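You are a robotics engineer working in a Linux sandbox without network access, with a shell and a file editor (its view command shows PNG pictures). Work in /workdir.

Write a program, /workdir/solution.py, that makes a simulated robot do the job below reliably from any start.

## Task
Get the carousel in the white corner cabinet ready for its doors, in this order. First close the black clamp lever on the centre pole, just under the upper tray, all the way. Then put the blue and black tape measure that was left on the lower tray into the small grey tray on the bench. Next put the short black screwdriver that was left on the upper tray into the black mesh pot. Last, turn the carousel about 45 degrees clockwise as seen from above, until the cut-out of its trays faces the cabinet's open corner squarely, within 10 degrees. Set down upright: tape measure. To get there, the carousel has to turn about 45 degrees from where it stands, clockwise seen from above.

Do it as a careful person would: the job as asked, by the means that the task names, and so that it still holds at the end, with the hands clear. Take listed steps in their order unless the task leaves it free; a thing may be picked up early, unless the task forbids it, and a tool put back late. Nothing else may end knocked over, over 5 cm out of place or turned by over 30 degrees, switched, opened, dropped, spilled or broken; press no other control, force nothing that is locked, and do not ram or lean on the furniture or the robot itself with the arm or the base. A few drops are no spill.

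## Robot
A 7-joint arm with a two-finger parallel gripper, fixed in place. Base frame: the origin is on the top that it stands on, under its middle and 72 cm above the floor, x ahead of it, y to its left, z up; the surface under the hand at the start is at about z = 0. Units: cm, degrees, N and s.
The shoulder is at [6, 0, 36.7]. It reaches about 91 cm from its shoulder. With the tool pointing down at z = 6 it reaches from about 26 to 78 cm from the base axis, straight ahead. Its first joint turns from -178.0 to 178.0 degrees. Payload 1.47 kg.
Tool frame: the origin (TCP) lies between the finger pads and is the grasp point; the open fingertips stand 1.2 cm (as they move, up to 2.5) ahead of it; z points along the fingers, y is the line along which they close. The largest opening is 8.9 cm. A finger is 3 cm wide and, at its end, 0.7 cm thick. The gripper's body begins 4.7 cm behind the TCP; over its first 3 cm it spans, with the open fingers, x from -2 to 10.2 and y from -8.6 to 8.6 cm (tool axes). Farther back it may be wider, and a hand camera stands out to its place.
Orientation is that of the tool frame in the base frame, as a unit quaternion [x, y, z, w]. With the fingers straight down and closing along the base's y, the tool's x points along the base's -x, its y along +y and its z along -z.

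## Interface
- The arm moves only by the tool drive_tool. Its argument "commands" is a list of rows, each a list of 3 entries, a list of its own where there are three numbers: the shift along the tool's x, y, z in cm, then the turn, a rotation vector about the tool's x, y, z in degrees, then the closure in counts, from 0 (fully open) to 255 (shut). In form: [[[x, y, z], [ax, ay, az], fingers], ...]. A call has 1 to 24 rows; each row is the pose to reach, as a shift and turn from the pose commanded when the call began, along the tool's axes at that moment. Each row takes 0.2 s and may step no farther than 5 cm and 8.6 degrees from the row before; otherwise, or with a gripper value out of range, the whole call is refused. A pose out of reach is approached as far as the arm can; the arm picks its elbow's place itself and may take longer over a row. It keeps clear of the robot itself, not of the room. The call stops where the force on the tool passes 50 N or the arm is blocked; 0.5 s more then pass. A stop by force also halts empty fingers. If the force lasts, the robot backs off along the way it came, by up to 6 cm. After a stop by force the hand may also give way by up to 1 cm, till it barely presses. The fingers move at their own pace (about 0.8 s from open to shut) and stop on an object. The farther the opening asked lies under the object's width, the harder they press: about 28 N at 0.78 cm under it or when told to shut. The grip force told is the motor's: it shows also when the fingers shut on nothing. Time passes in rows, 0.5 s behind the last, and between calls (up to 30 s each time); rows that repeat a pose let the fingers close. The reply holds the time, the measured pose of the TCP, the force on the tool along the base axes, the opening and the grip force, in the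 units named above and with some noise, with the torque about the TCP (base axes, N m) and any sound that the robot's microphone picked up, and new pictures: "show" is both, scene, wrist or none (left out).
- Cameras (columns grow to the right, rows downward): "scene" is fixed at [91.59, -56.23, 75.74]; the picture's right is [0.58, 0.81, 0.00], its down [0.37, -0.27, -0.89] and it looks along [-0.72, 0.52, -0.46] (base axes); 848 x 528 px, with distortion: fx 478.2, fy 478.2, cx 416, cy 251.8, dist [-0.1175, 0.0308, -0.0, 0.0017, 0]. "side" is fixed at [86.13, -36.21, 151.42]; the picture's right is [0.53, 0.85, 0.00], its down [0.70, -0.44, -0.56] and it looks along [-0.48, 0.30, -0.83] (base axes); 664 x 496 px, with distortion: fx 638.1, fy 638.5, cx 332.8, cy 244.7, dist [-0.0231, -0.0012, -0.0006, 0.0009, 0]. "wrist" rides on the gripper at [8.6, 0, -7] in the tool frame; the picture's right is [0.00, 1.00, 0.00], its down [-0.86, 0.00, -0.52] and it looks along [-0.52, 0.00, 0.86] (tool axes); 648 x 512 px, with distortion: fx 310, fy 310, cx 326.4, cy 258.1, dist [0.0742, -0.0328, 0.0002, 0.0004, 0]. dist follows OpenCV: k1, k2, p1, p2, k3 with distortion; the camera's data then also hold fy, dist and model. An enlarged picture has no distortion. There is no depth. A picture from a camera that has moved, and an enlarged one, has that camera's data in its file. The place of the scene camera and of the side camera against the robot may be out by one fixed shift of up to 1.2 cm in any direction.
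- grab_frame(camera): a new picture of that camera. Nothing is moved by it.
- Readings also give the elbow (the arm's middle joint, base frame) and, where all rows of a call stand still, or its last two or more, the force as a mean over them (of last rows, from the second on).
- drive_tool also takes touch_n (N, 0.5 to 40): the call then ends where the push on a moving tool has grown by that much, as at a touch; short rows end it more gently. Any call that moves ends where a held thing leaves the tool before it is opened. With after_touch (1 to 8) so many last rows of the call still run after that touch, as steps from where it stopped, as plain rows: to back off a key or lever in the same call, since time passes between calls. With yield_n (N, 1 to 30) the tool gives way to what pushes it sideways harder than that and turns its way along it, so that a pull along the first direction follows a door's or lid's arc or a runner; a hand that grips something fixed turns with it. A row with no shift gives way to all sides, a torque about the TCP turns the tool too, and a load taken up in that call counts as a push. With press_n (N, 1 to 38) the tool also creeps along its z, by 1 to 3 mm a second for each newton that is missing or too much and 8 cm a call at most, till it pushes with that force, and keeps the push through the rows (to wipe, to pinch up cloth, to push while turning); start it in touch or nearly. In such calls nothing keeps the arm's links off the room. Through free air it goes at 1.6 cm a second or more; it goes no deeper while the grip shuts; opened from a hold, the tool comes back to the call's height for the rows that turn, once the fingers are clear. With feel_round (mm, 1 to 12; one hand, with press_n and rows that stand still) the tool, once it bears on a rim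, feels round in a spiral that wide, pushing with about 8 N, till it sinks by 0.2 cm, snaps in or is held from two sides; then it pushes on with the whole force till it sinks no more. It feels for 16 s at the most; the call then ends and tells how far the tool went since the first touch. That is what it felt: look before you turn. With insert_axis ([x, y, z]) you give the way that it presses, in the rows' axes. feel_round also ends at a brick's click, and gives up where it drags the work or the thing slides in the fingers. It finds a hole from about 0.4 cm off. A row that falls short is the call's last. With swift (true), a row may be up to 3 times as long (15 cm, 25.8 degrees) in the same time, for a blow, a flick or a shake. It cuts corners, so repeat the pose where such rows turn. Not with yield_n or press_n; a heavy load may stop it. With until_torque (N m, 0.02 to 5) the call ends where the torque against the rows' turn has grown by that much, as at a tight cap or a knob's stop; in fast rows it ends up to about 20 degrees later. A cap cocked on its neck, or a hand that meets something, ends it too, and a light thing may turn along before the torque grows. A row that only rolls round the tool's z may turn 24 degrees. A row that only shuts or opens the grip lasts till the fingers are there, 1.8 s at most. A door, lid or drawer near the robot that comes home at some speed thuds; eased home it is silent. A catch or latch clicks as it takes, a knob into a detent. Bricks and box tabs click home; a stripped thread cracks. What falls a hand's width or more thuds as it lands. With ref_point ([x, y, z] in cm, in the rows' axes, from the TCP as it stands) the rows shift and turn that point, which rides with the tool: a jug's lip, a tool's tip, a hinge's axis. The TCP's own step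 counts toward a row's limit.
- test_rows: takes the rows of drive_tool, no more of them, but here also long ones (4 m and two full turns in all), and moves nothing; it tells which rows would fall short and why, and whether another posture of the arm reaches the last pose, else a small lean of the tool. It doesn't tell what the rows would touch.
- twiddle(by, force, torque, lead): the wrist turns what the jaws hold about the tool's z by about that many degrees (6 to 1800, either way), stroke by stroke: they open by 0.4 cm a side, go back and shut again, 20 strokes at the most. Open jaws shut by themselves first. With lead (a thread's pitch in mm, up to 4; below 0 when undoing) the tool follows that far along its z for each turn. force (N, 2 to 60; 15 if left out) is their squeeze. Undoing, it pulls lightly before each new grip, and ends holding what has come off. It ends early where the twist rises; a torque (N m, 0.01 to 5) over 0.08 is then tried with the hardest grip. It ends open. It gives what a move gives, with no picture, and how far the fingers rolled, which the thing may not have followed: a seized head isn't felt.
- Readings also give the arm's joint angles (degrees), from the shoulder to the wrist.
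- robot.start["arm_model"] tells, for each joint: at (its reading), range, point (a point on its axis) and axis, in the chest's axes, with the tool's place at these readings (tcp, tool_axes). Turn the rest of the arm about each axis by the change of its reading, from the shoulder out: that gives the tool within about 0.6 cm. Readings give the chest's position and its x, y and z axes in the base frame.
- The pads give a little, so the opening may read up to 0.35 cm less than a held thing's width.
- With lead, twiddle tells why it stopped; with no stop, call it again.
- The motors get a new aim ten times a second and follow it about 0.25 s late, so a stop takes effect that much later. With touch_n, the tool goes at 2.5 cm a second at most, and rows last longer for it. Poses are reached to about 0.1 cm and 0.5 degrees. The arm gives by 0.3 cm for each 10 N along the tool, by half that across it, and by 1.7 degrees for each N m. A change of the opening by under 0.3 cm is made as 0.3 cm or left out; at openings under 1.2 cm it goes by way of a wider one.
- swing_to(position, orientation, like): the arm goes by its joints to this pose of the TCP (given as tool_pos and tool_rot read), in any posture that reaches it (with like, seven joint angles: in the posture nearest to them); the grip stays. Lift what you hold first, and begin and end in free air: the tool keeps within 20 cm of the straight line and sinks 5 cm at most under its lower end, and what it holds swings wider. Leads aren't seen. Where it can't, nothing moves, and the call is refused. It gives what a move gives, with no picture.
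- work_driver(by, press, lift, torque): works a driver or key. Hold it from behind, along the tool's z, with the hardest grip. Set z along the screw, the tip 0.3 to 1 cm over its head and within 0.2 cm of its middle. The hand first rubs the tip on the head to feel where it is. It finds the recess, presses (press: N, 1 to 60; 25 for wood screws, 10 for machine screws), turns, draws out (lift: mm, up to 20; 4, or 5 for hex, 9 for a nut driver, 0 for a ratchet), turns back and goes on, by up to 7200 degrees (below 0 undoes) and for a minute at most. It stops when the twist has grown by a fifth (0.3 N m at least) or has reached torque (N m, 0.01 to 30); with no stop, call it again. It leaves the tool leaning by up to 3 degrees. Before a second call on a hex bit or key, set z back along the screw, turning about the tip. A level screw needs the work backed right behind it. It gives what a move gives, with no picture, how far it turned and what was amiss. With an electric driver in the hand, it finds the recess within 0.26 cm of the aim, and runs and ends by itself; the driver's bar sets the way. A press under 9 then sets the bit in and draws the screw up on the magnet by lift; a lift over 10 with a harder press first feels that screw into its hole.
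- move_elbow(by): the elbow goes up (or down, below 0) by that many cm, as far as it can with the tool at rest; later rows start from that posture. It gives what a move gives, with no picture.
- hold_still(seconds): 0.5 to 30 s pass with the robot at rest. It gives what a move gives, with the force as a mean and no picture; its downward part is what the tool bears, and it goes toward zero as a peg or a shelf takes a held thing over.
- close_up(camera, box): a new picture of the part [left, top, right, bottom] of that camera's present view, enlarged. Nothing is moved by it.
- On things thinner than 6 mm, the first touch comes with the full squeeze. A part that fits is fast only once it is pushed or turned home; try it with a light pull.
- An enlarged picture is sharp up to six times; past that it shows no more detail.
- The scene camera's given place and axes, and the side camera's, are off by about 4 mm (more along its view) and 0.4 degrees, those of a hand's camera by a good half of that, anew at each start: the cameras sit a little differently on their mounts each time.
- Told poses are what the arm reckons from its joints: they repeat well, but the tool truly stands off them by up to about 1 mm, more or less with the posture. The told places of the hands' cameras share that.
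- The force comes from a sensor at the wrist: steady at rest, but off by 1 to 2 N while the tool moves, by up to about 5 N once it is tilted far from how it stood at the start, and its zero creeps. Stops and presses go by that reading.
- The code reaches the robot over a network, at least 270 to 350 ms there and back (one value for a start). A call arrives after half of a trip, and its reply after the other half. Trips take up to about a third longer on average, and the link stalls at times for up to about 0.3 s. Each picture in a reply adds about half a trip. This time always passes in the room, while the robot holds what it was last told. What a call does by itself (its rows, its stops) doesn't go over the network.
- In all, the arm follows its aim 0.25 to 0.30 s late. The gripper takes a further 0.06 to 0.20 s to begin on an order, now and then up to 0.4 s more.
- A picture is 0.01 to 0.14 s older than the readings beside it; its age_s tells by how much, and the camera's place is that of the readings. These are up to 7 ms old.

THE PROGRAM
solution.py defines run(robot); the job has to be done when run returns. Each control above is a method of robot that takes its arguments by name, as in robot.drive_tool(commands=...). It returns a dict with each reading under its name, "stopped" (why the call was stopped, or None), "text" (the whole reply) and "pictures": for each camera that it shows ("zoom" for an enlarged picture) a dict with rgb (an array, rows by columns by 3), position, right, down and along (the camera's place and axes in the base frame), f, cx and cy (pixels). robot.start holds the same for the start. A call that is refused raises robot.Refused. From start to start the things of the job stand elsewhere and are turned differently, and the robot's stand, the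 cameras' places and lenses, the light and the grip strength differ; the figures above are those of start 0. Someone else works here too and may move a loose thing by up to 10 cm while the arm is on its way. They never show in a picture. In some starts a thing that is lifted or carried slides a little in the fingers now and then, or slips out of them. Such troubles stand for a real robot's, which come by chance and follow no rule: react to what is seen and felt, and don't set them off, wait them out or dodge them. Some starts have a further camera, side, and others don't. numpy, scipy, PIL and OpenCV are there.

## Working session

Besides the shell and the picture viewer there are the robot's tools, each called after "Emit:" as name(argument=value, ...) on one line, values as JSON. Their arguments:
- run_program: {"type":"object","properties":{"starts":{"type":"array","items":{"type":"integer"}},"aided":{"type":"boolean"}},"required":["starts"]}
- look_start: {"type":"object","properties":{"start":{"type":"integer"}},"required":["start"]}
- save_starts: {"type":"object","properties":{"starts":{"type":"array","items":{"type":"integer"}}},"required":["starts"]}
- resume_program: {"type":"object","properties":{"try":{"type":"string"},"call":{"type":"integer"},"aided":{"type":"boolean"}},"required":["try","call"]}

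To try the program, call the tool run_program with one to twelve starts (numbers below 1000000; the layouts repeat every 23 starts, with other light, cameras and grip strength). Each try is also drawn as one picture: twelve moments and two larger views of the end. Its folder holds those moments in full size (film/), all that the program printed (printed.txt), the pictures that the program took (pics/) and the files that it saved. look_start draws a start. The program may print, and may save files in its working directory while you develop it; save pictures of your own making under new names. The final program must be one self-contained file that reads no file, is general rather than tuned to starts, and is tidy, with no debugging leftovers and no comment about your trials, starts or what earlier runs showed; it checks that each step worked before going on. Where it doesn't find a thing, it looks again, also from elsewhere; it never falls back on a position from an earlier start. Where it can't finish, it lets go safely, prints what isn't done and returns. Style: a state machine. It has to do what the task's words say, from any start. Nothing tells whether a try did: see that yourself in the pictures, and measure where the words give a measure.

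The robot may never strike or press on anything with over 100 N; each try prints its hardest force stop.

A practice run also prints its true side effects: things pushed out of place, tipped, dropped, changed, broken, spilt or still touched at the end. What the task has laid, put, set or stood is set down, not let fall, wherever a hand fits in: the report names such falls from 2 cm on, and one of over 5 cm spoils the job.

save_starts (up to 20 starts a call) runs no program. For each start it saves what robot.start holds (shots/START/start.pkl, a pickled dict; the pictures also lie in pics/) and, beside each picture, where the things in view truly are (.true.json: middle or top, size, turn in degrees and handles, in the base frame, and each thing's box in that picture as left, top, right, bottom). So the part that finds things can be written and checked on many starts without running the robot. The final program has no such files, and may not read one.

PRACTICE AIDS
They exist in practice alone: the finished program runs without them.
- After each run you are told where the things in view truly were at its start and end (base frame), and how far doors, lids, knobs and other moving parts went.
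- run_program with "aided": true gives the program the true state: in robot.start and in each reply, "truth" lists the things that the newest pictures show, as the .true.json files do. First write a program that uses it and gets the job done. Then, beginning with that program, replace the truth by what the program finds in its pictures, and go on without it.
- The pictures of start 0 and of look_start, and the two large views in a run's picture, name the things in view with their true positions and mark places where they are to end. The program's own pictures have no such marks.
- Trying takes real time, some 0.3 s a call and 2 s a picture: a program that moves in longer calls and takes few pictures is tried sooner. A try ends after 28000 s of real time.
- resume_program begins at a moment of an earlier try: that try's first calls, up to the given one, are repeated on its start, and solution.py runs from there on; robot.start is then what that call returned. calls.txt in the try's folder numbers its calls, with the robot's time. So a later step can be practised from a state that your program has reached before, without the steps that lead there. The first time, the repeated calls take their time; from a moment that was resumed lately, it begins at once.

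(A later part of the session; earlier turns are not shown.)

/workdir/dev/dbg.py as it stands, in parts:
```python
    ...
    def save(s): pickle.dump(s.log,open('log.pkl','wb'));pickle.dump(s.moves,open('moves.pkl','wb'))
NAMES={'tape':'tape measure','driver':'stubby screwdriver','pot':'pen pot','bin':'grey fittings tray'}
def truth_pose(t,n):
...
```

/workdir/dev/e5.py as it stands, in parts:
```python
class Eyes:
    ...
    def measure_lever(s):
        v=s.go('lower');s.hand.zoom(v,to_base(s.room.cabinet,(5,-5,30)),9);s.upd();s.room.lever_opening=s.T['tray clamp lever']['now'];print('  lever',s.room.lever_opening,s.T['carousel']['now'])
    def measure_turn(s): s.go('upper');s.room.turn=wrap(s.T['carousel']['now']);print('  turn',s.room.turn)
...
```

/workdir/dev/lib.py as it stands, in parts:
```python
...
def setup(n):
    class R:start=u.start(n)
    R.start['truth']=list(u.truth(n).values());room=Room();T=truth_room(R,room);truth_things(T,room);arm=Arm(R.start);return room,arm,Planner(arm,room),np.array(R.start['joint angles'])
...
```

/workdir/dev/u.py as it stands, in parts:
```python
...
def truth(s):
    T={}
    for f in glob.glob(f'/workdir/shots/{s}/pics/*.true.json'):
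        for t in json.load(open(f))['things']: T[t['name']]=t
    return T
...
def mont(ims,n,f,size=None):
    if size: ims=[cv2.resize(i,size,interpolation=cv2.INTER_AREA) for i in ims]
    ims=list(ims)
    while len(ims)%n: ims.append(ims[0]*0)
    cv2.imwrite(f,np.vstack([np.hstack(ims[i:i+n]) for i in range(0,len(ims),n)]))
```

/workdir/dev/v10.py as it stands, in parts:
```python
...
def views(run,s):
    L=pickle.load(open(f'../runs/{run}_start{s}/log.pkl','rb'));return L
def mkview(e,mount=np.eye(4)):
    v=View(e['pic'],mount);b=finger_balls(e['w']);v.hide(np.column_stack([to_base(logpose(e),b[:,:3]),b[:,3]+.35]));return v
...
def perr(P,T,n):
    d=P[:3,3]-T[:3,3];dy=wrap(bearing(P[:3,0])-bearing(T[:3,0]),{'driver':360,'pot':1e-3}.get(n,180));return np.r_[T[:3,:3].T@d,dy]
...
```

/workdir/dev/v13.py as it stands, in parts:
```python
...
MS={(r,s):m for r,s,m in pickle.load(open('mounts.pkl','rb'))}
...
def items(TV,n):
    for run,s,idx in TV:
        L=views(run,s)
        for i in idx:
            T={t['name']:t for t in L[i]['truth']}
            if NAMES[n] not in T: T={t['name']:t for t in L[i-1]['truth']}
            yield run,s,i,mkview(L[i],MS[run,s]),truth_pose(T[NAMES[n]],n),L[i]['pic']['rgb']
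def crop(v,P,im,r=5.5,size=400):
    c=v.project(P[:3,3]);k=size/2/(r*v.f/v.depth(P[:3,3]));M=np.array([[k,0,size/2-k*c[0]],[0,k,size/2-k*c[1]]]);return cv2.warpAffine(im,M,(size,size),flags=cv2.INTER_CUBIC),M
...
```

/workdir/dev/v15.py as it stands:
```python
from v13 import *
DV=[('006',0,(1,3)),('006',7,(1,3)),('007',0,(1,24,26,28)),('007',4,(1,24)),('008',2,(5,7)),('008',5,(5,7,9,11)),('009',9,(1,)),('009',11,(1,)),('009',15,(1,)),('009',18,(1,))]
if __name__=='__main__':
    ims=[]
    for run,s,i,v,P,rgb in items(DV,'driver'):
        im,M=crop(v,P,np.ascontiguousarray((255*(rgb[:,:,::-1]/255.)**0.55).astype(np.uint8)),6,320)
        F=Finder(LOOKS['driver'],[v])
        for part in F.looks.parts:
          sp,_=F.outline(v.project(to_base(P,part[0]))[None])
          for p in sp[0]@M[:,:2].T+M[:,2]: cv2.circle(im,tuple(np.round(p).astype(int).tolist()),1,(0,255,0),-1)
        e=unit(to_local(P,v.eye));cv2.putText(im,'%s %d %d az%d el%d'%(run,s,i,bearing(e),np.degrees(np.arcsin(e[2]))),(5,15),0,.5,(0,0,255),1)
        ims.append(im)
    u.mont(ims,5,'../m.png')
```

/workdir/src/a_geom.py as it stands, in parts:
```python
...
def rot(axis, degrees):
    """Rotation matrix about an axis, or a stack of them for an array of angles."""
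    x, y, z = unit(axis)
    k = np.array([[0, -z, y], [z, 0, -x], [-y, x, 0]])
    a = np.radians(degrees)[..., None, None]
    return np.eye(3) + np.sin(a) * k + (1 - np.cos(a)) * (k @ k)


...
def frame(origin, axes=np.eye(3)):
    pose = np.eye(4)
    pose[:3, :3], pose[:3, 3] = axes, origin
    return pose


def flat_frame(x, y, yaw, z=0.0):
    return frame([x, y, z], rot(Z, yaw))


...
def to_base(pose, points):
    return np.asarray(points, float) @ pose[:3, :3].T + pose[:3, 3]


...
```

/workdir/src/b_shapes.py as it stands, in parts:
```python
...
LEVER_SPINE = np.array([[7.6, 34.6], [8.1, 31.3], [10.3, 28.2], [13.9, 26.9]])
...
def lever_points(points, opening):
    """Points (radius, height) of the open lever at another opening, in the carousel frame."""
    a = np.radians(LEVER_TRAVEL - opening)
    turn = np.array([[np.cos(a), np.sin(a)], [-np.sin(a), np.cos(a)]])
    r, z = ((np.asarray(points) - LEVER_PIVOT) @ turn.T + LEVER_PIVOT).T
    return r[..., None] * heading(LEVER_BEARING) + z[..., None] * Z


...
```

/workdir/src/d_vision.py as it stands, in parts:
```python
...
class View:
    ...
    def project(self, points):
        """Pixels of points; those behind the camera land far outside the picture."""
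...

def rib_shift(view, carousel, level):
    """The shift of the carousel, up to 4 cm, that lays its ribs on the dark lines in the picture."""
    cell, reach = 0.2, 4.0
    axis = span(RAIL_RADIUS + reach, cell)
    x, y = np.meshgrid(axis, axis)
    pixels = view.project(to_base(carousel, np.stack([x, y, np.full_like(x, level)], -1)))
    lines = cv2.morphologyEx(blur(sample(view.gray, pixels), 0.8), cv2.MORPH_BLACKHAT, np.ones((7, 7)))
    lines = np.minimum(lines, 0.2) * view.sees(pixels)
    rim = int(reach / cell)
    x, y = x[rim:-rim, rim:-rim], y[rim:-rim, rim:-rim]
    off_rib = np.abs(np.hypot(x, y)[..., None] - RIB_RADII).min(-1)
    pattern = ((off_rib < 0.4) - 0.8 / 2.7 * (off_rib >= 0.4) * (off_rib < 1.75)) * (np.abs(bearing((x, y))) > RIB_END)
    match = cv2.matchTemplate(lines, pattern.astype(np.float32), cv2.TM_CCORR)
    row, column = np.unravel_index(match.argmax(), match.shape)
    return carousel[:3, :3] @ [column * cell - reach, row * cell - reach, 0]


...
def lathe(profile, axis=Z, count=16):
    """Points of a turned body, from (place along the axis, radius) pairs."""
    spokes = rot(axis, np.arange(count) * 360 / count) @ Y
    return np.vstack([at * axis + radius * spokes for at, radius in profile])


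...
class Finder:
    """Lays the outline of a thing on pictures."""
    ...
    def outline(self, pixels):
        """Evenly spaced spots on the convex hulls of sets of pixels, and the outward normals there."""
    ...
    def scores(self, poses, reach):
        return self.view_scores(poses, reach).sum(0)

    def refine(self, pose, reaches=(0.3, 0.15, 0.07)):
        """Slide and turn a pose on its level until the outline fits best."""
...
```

View /workdir/m.png

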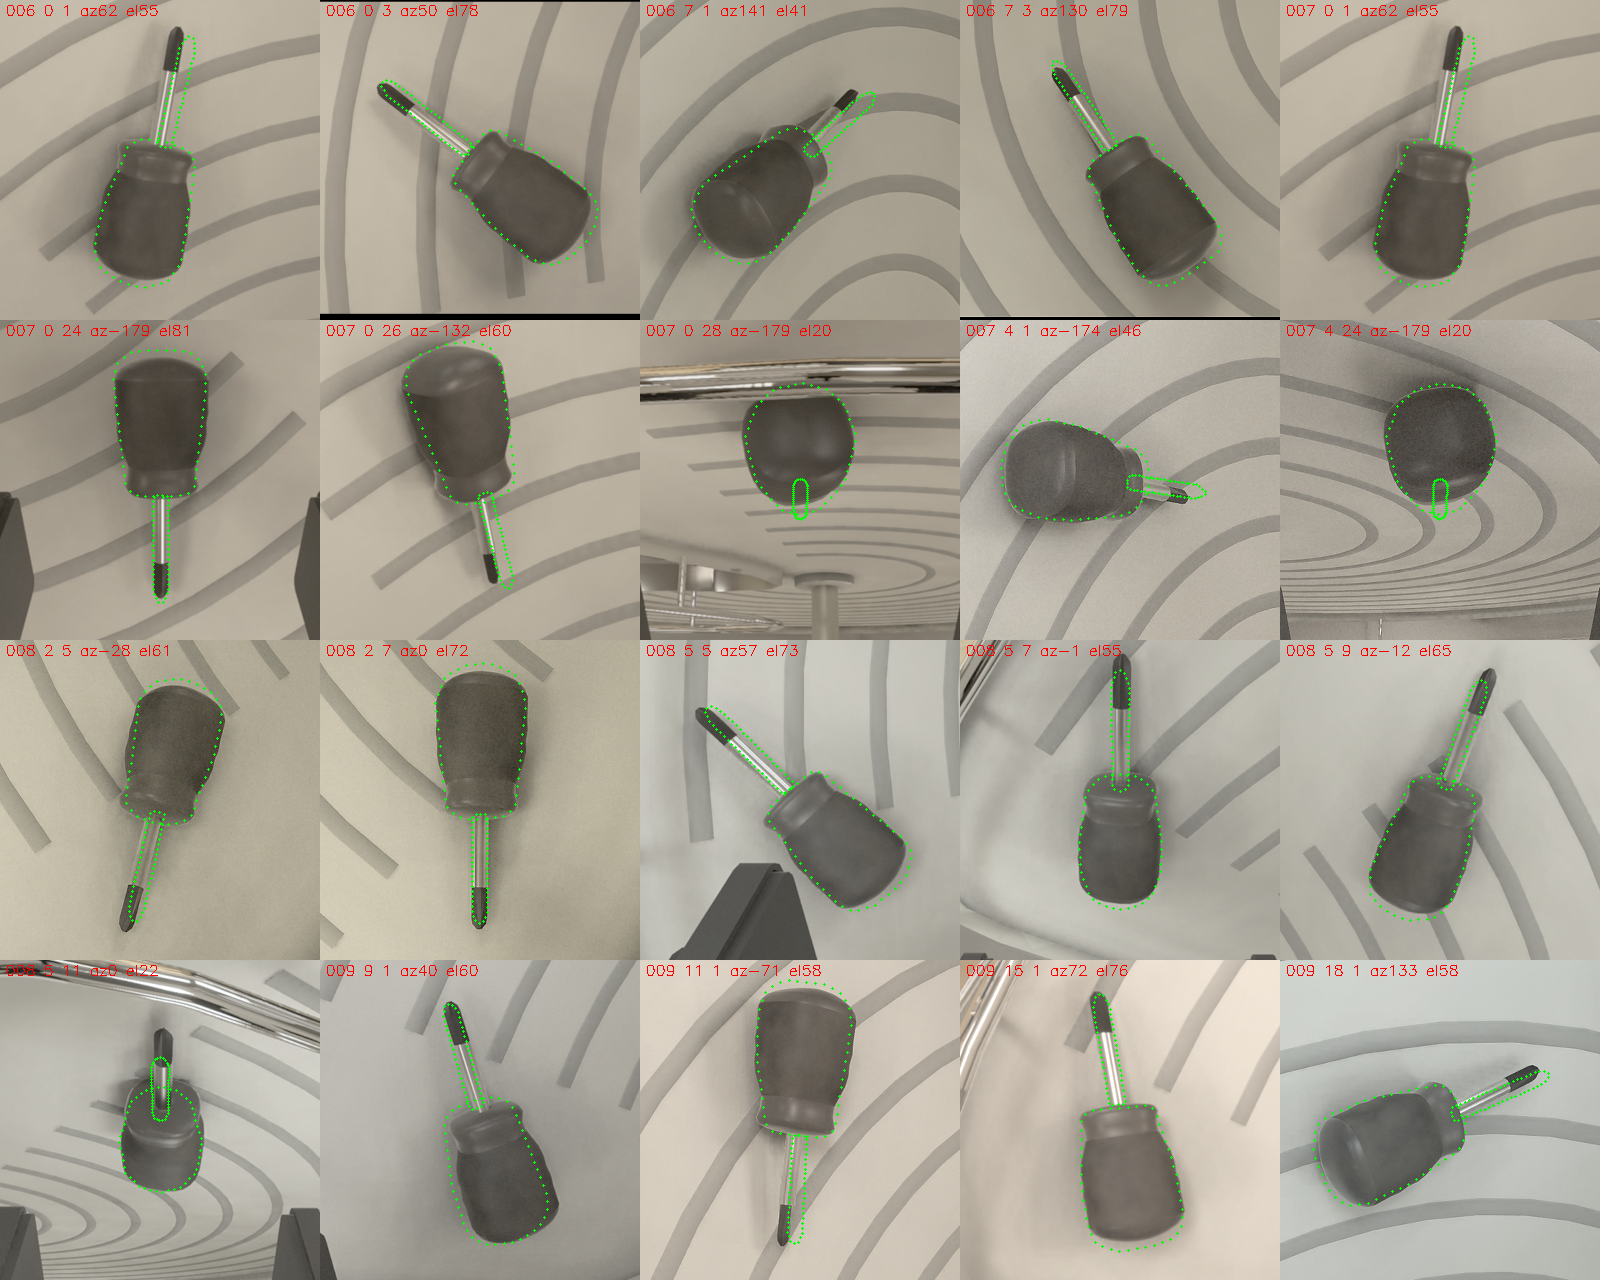

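```bash
cd /workdir/dev; cat > v16.py <<'E'
from v15 import *
IT=list(items(DV,'driver'))
def shape(x):
    T=frame([0,0,x[1]],rot(Y,x[0]*5))
    h=lathe([(x[2],x[3]),(x[4],x[5]),(-3.0,x[6]),(-1.8,x[7]),(x[8],x[9]),(x[8]+0.15,x[9]-0.25)],X,12)
    t=lathe([(x[10],0.3),(x[11]-0.5,0.3),(x[11],0.12)],X,8)
    return [(to_base(T,h),0.7),(to_base(T,t),0.3)]
FS=[Finder(LOOKS['driver']._replace(contrast=0.5),[it[3]]) for it in IT];PS=[it[4] for it in IT]
def cost(x,reach):
    L=LOOKS['driver']._replace(parts=shape(x));c=0
    for F,P in zip(FS,PS): F.looks=L;c-=F.scores(P[None],reach)[0]
    return c/len(FS)
x=np.array([1,-0.3,-4.6,0.8,-4.1,1.65,1.7,1.65,0.25,1.3,3.1,4.6])
for reach in (0.2,0.12,0.1):
    r=minimize(cost,x,args=(reach,),method='Powell',bounds=[(v-0.4,v+0.4) for v in x],options=dict(maxiter=4,xtol=0.01));x=r.x;print(r.fun,x)
    cost(x,reach);new=[F.refine(P,(0.15,0.07)) for F,P in zip(FS,PS)]
    print(np.array([perr(Q,it[4],'driver') for Q,it in zip(new,IT)]).T)
ims=[]
for (run,s,i,v,P,rgb),F,Q in zip(IT,FS,new):
    im,M=crop(v,P,np.ascontiguousarray((255*(rgb[:,:,::-1]/255.)**0.55).astype(np.uint8)),6,320)
    for PP,col in ((P,(0,255,0)),(Q,(0,0,255))):
      for part in F.looks.parts:
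        sp,_=F.outline(v.project(to_base(PP,part[0]))[None])
        for p in sp[0]@M[:,:2].T+M[:,2]: cv2.circle(im,tuple(np.round(p).astype(int).tolist()),1,col,-1)
    ims.append(im)
u.mont(ims,5,'../m.png')
E
time python v16.py
```

```text
-0.7946176400283973 [ 1.31 -0.35 -4.58  1.03 -4.08  1.69  1.85  1.44  0.28  1.3   3.39  4.77]
[[-0.03  0.01 -0.   -0.02 -0.05  0.06 -0.07 -0.33 -0.03 -0.05  0.02 -0.04  0.02  0.04  0.05  0.13 -0.39 -0.12  0.07  0.08]
 [ 0.06  0.07  0.08  0.06  0.08  0.03 -0.14  0.29 -0.11  0.19  0.02  0.03  0.06  0.01 -0.05 -0.09 -0.36  0.01 -0.07 -0.09]
 [ 0.    0.    0.    0.    0.    0.    0.    0.    0.    0.    0.    0.    0.    0.    0.    0.    0.    0.    0.    0.  ]
 [ 0.   -0.34  0.   -0.34  0.   -0.39 -0.74  6.84 -0.98  4.6  -0.34 -0.34 -0.34 -0.74 -0.34  0.   -0.39 -0.74 -0.74  0.34]]
-0.709431162327528 [ 1.32 -0.37 -4.56  1.08 -4.09  1.69  1.82  1.65  0.27  1.3   3.34  4.81]
[[-0.05  0.01  0.01 -0.02 -0.03  0.06 -0.05 -0.31 -0.   -0.01 -0.05 -0.07  0.01 -0.02  0.03  0.09 -0.39 -0.11  0.07  0.08]
 [ 0.04  0.07  0.06  0.06  0.06  0.03 -0.13  0.3  -0.09  0.21  0.03  0.01  0.07  0.01 -0.04 -0.09 -0.36  0.03 -0.07 -0.09]
 [ 0.    0.    0.    0.    0.    0.    0.    0.    0.    0.    0.    0.    0.    0.    0.    0.    0.    0.    0.    0.  ]
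 [ 0.    0.    0.   -0.52  0.   -0.39 -0.74  6.84 -0.98  4.95 -0.52 -0.34 -0.34 -0.74 -0.34  0.   -0.39  0.   -0.74  0.  ]]
-0.6636910237371921 [ 1.33 -0.37 -4.54  1.08 -4.07  1.7   1.82  1.45  0.28  1.3   3.3   4.8 ]
[[-0.05  0.01 -0.   -0.02 -0.03  0.06 -0.08  0.24  0.01  0.02 -0.03 -0.07  0.01 -0.02  0.03  0.09 -0.39 -0.11  0.07  0.08]
 [ 0.04  0.07  0.03  0.06  0.06  0.03 -0.12 -0.43 -0.1   0.14  0.02  0.01  0.07  0.01 -0.04 -0.09 -0.36  0.03 -0.07 -0.09]
 [ 0.    0.    0.    0.    0.    0.    0.    0.    0.    0.    0.    0.    0.    0.    0.    0.    0.    0.    0.    0.  ]
 [ 0.   -0.34 -0.12 -0.52  0.   -0.39 -0.74 -6.72 -1.11  3.57 -0.52 -0.34 -0.34 -0.74 -0.34  0.   -0.39 -0.74 -0.74  0.05]]
real	0m8.844s
user	0m8.696s
sys	0m0.357s
```

View /workdir/m.png

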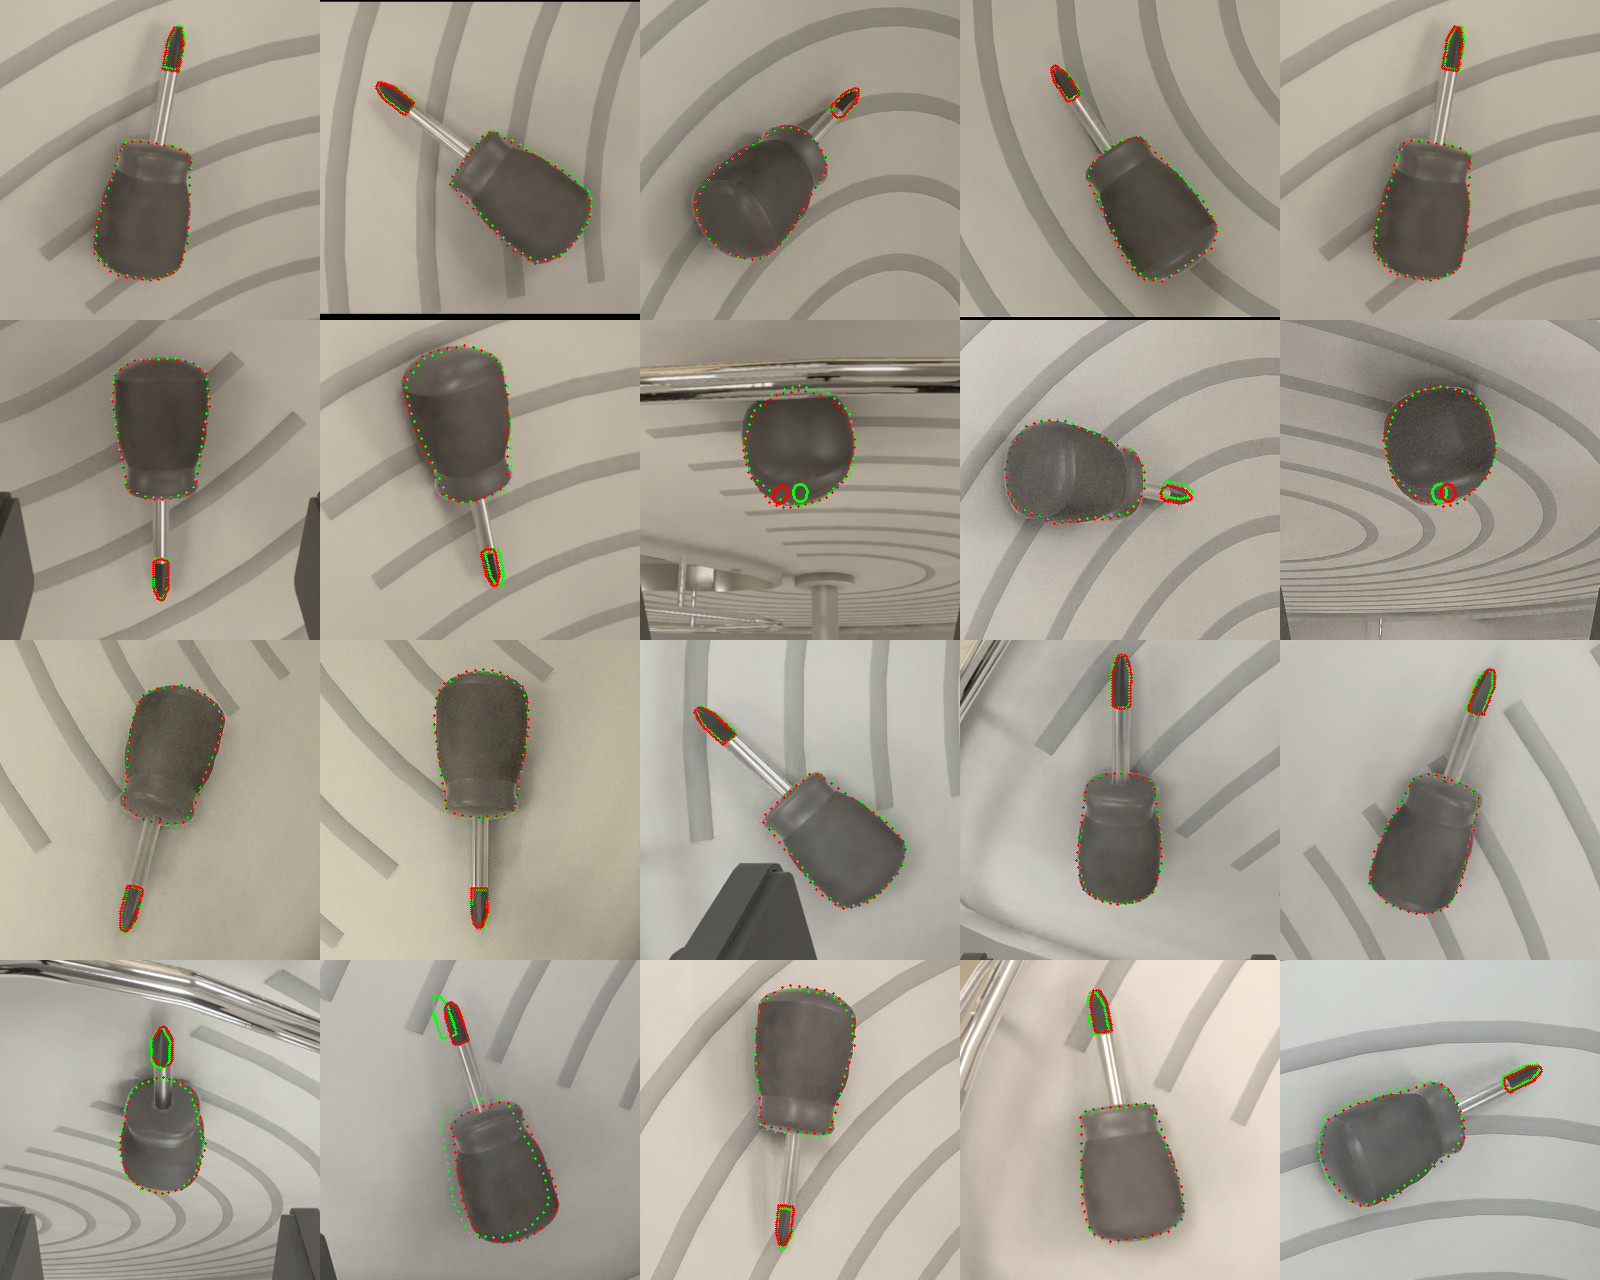

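```bash
cd /workdir/dev; cat > v17.py <<'E'
from v13 import *
print([ (u.truth(s)['stubby screwdriver']['centre'][2],u.truth(s)['tape measure']['centre'][2]) for s in range(23) if 'stubby screwdriver' in u.truth(s) and 'tape measure' in u.truth(s)])
ims=[]
for run,s,idx in (('006',0,(6,7)),('006',7,(6,7)),('007',0,(9,11)),('007',4,(9,11))):
    L=views(run,s);room,*_=setup(s)
    for i in idx:
        T={t['name']:t for t in L[i]['truth']};v=mkview(L[i],MS[run,s]);rgb=L[i]['pic']['rgb']
        if 'tray clamp lever' not in T: continue
        im=np.ascontiguousarray((255*(rgb[:,:,::-1]/255.)**0.55).astype(np.uint8));op=T['tray clamp lever']['now'];turn=T['carousel']['now'] if 'carousel' in T else 45
        car=room.cabinet@flat_frame(0,0,turn)
        for o,col in ((70,(0,255,0)),(0,(0,0,255))):
            for p in v.project(to_base(car,lever_points(LEVER_SPINE,o))): cv2.circle(im,tuple(np.round(p).astype(int).tolist()),2,col,-1)
        cv2.putText(im,'%s %d %d op %.0f turn %.1f'%(run,s,i,op,turn),(5,15),0,.6,(0,0,255),1);ims.append(im)
u.mont(ims,3,'../m.png',(600,474))
E
python v17.py
```

```text
[(42.6, 12.7), (42.6, 12.7), (42.6, 12.7), (42.6, 12.7), (42.6, 12.7), (42.6, 12.7), (42.6, 12.7), (42.6, 12.7), (42.6, 12.7), (42.6, 12.7), (42.6, 12.7), (42.6, 12.7), (42.6, 12.7), (42.6, 12.7), (42.6, 12.7), (42.6, 12.7), (42.6, 12.7), (42.6, 12.7), (42.6, 12.7), (42.6, 12.7), (42.6, 12.7), (42.6, 12.7), (42.6, 12.7)]
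```

View /workdir/m.png

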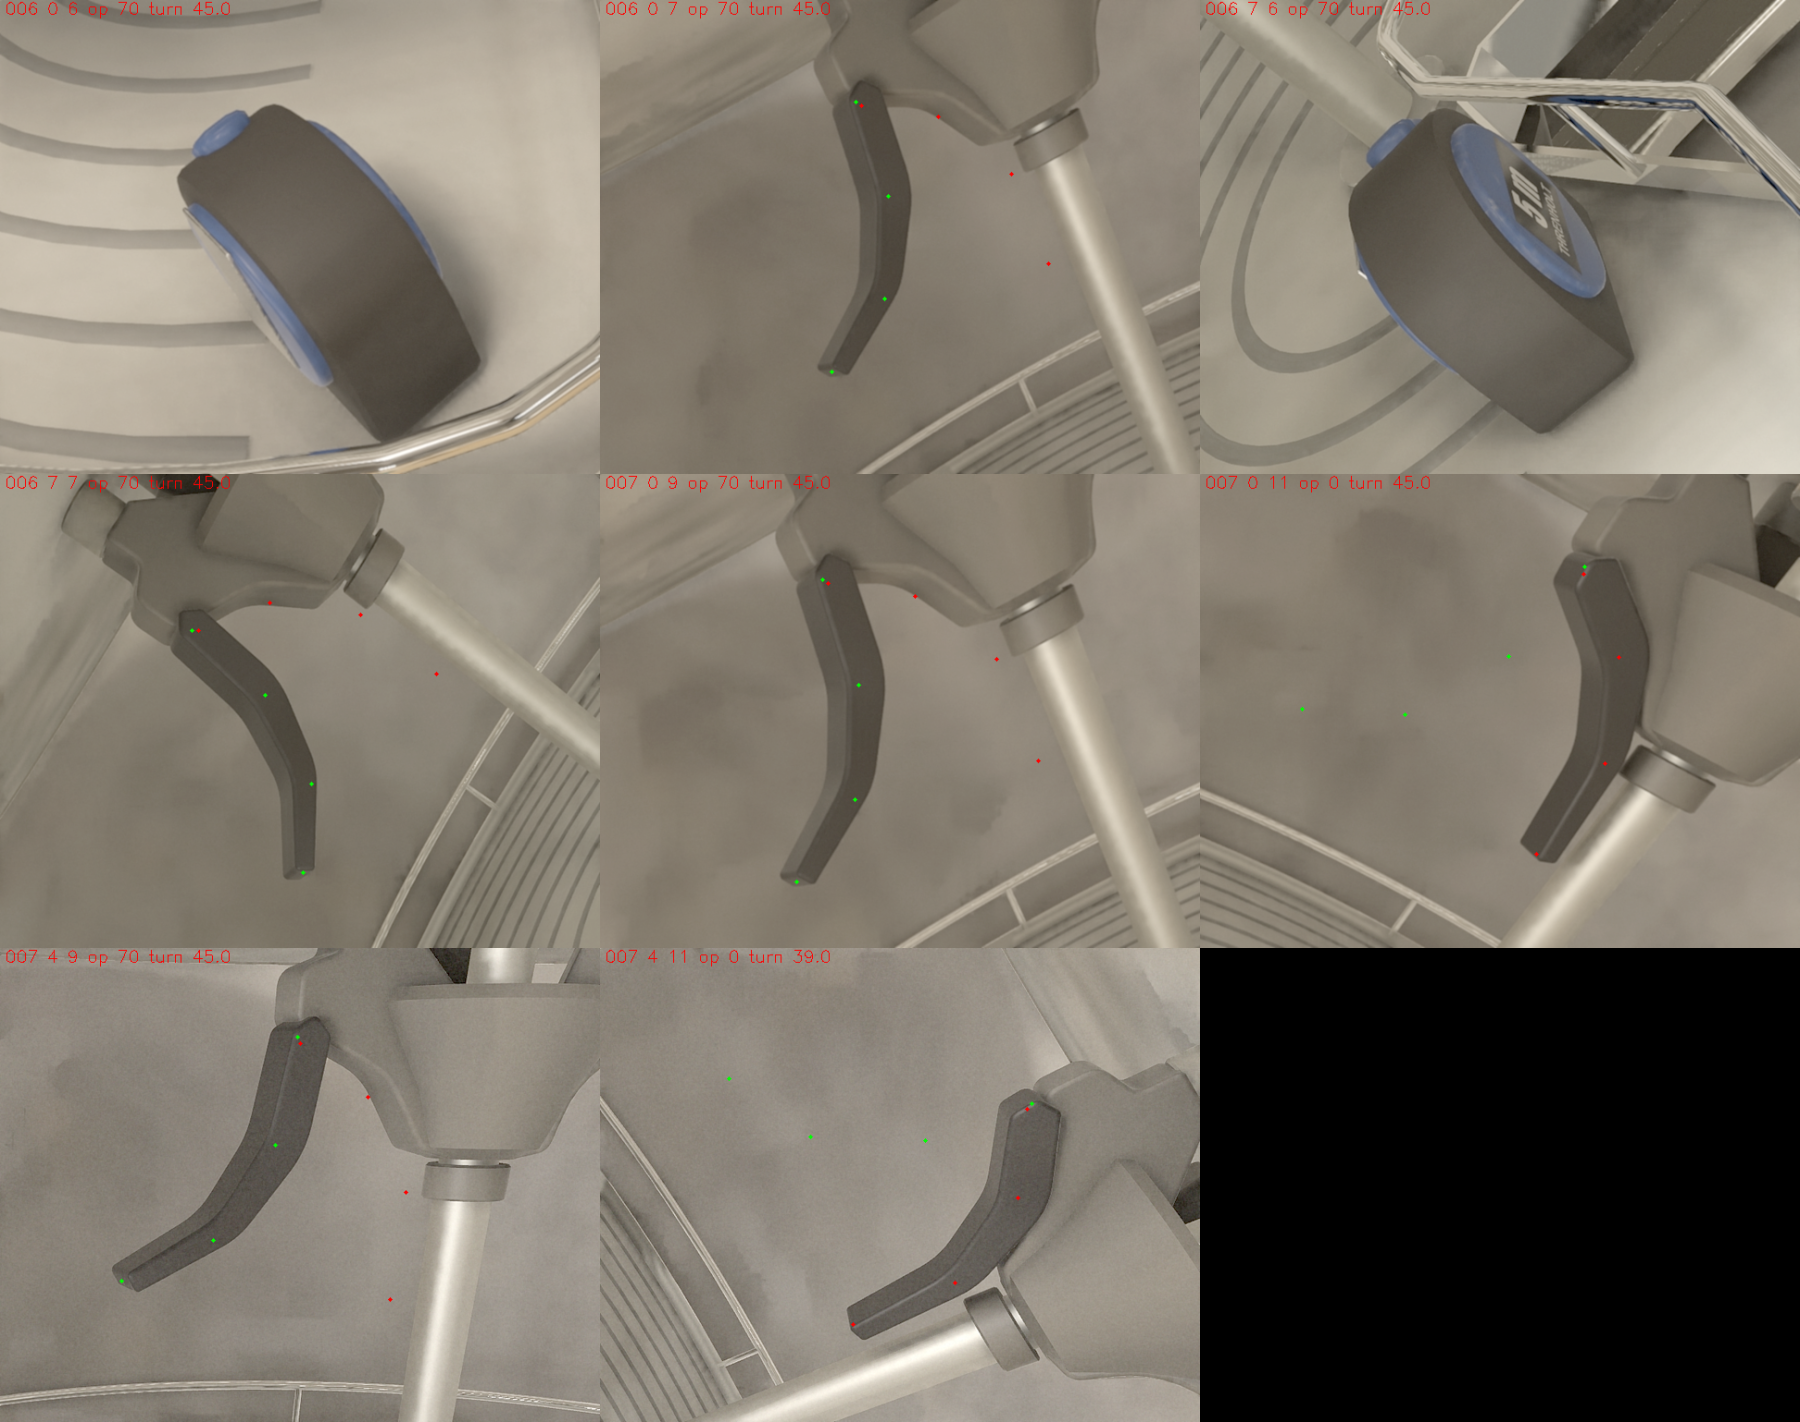

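```bash
cd /workdir/dev; cat > v18.py <<'E'
from v13 import *
ims=[]
for run,s,idx in (('007',0,(16,29,31,32,33)),('007',4,(16,25,27,28,29)),('008',2,(11,12))):
    L=views(run,s)
    for i in idx:
        rgb=L[i]['pic']['rgb'];im=np.ascontiguousarray((255*(rgb[:,:,::-1]/255.)**0.7).astype(np.uint8));cv2.putText(im,'%s %d %d'%(run,s,i),(5,15),0,.6,(0,0,255),1);ims.append(im)
        T={t['name']:t for t in L[i]['truth']};print(run,s,i,T.get('stubby screwdriver'),T.get('pen pot',{}).get('centre'))
u.mont(ims,4,'../m.png',(450,356))
E
python v18.py
```

```text
007 0 16 {'name': 'stubby screwdriver', 'centre': [13.5, 45.8, 42.6], 'size': [9.5, 3.6, 3.3], 'yaw': -141.0, 'tilt': 0, 'foot_top_z': [40.9, 44.2], 'handles': [[15.5, 47.4, 42.5]]} [9.9, -18.9, 4.9]
007 0 29 {'name': 'stubby screwdriver', 'centre': [9.9, -18.9, 17.8], 'size': [9.5, 3.6, 3.3], 'yaw': -62.0, 'tilt': 69, 'foot_top_z': [12.8, 22.9], 'handles': [[9.5, -18.1, 20.3]]} [9.9, -18.9, 4.9]
007 0 31 {'name': 'stubby screwdriver', 'centre': [25.8, -26.5, 33.9], 'size': [9.5, 3.6, 3.3], 'yaw': -146.0, 'tilt': 61, 'foot_top_z': [28.8, 39.0], 'handles': [[26.9, -25.7, 36.1]]} [25.5, -26.9, 33.7]
007 0 32 {'name': 'stubby screwdriver', 'centre': [25.8, -26.5, 33.9], 'size': [9.5, 3.6, 3.3], 'yaw': -146.0, 'tilt': 61, 'foot_top_z': [28.8, 38.9], 'handles': [[26.9, -25.7, 36.1]]} [25.5, -26.9, 33.7]
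007 0 33 {'name': 'stubby screwdriver', 'centre': [25.7, -26.6, 33.9], 'size': [9.5, 3.6, 3.3], 'yaw': -146.0, 'tilt': 61, 'foot_top_z': [28.9, 39.0], 'handles': [[26.8, -25.8, 36.2]]} [25.5, -26.9, 33.8]
007 4 16 {'name': 'stubby screwdriver', 'centre': [10.2, 54.3, 42.6], 'size': [9.5, 3.6, 3.3], 'yaw': 98.0, 'tilt': 0, 'foot_top_z': [40.9, 44.2], 'handles': [[10.6, 51.7, 42.5]]} [18.3, -22.3, 4.9]
007 4 25 {'name': 'stubby screwdriver', 'centre': [19.2, -21.0, 17.6], 'size': [9.5, 3.6, 3.3], 'yaw': -114.0, 'tilt': 69, 'foot_top_z': [12.4, 22.7], 'handles': [[19.6, -20.0, 19.9]]} [18.3, -22.3, 4.9]
007 4 27 {'name': 'stubby screwdriver', 'centre': [26.4, -25.6, 33.2], 'size': [9.5, 3.6, 3.3], 'yaw': -141.0, 'tilt': 64, 'foot_top_z': [28.2, 38.2], 'handles': [[27.3, -24.9, 35.5]]} [25.9, -26.2, 32.9]
007 4 28 {'name': 'stubby screwdriver', 'centre': [26.4, -25.6, 33.2], 'size': [9.5, 3.6, 3.3], 'yaw': -141.0, 'tilt': 64, 'foot_top_z': [28.2, 38.2], 'handles': [[27.3, -24.9, 35.5]]} [25.9, -26.2, 32.9]
007 4 29 {'name': 'stubby screwdriver', 'centre': [26.4, -25.7, 33.2], 'size': [9.5, 3.6, 3.3], 'yaw': -141.0, 'tilt': 64, 'foot_top_z': [28.2, 38.2], 'handles': [[27.3, -24.9, 35.5]]} [26.0, -26.2, 32.9]
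008 2 11 {'name': 'stubby screwdriver', 'centre': [9.9, -18.8, 5.1], 'size': [9.5, 3.6, 3.3], 'yaw': -13.0, 'tilt': 97, 'foot_top_z': [0.1, 10.0], 'handles': [[9.6, -18.7, 2.5]]} [10.9, -18.5, 4.9]
008 2 12 {'name': 'stubby screwdriver', 'centre': [9.9, -18.8, 5.1], 'size': [9.5, 3.6, 3.3], 'yaw': -13.0, 'tilt': 97, 'foot_top_z': [0.1, 10.0], 'handles': [[9.6, -18.7, 2.5]]} [10.9, -18.5, 4.9]
```

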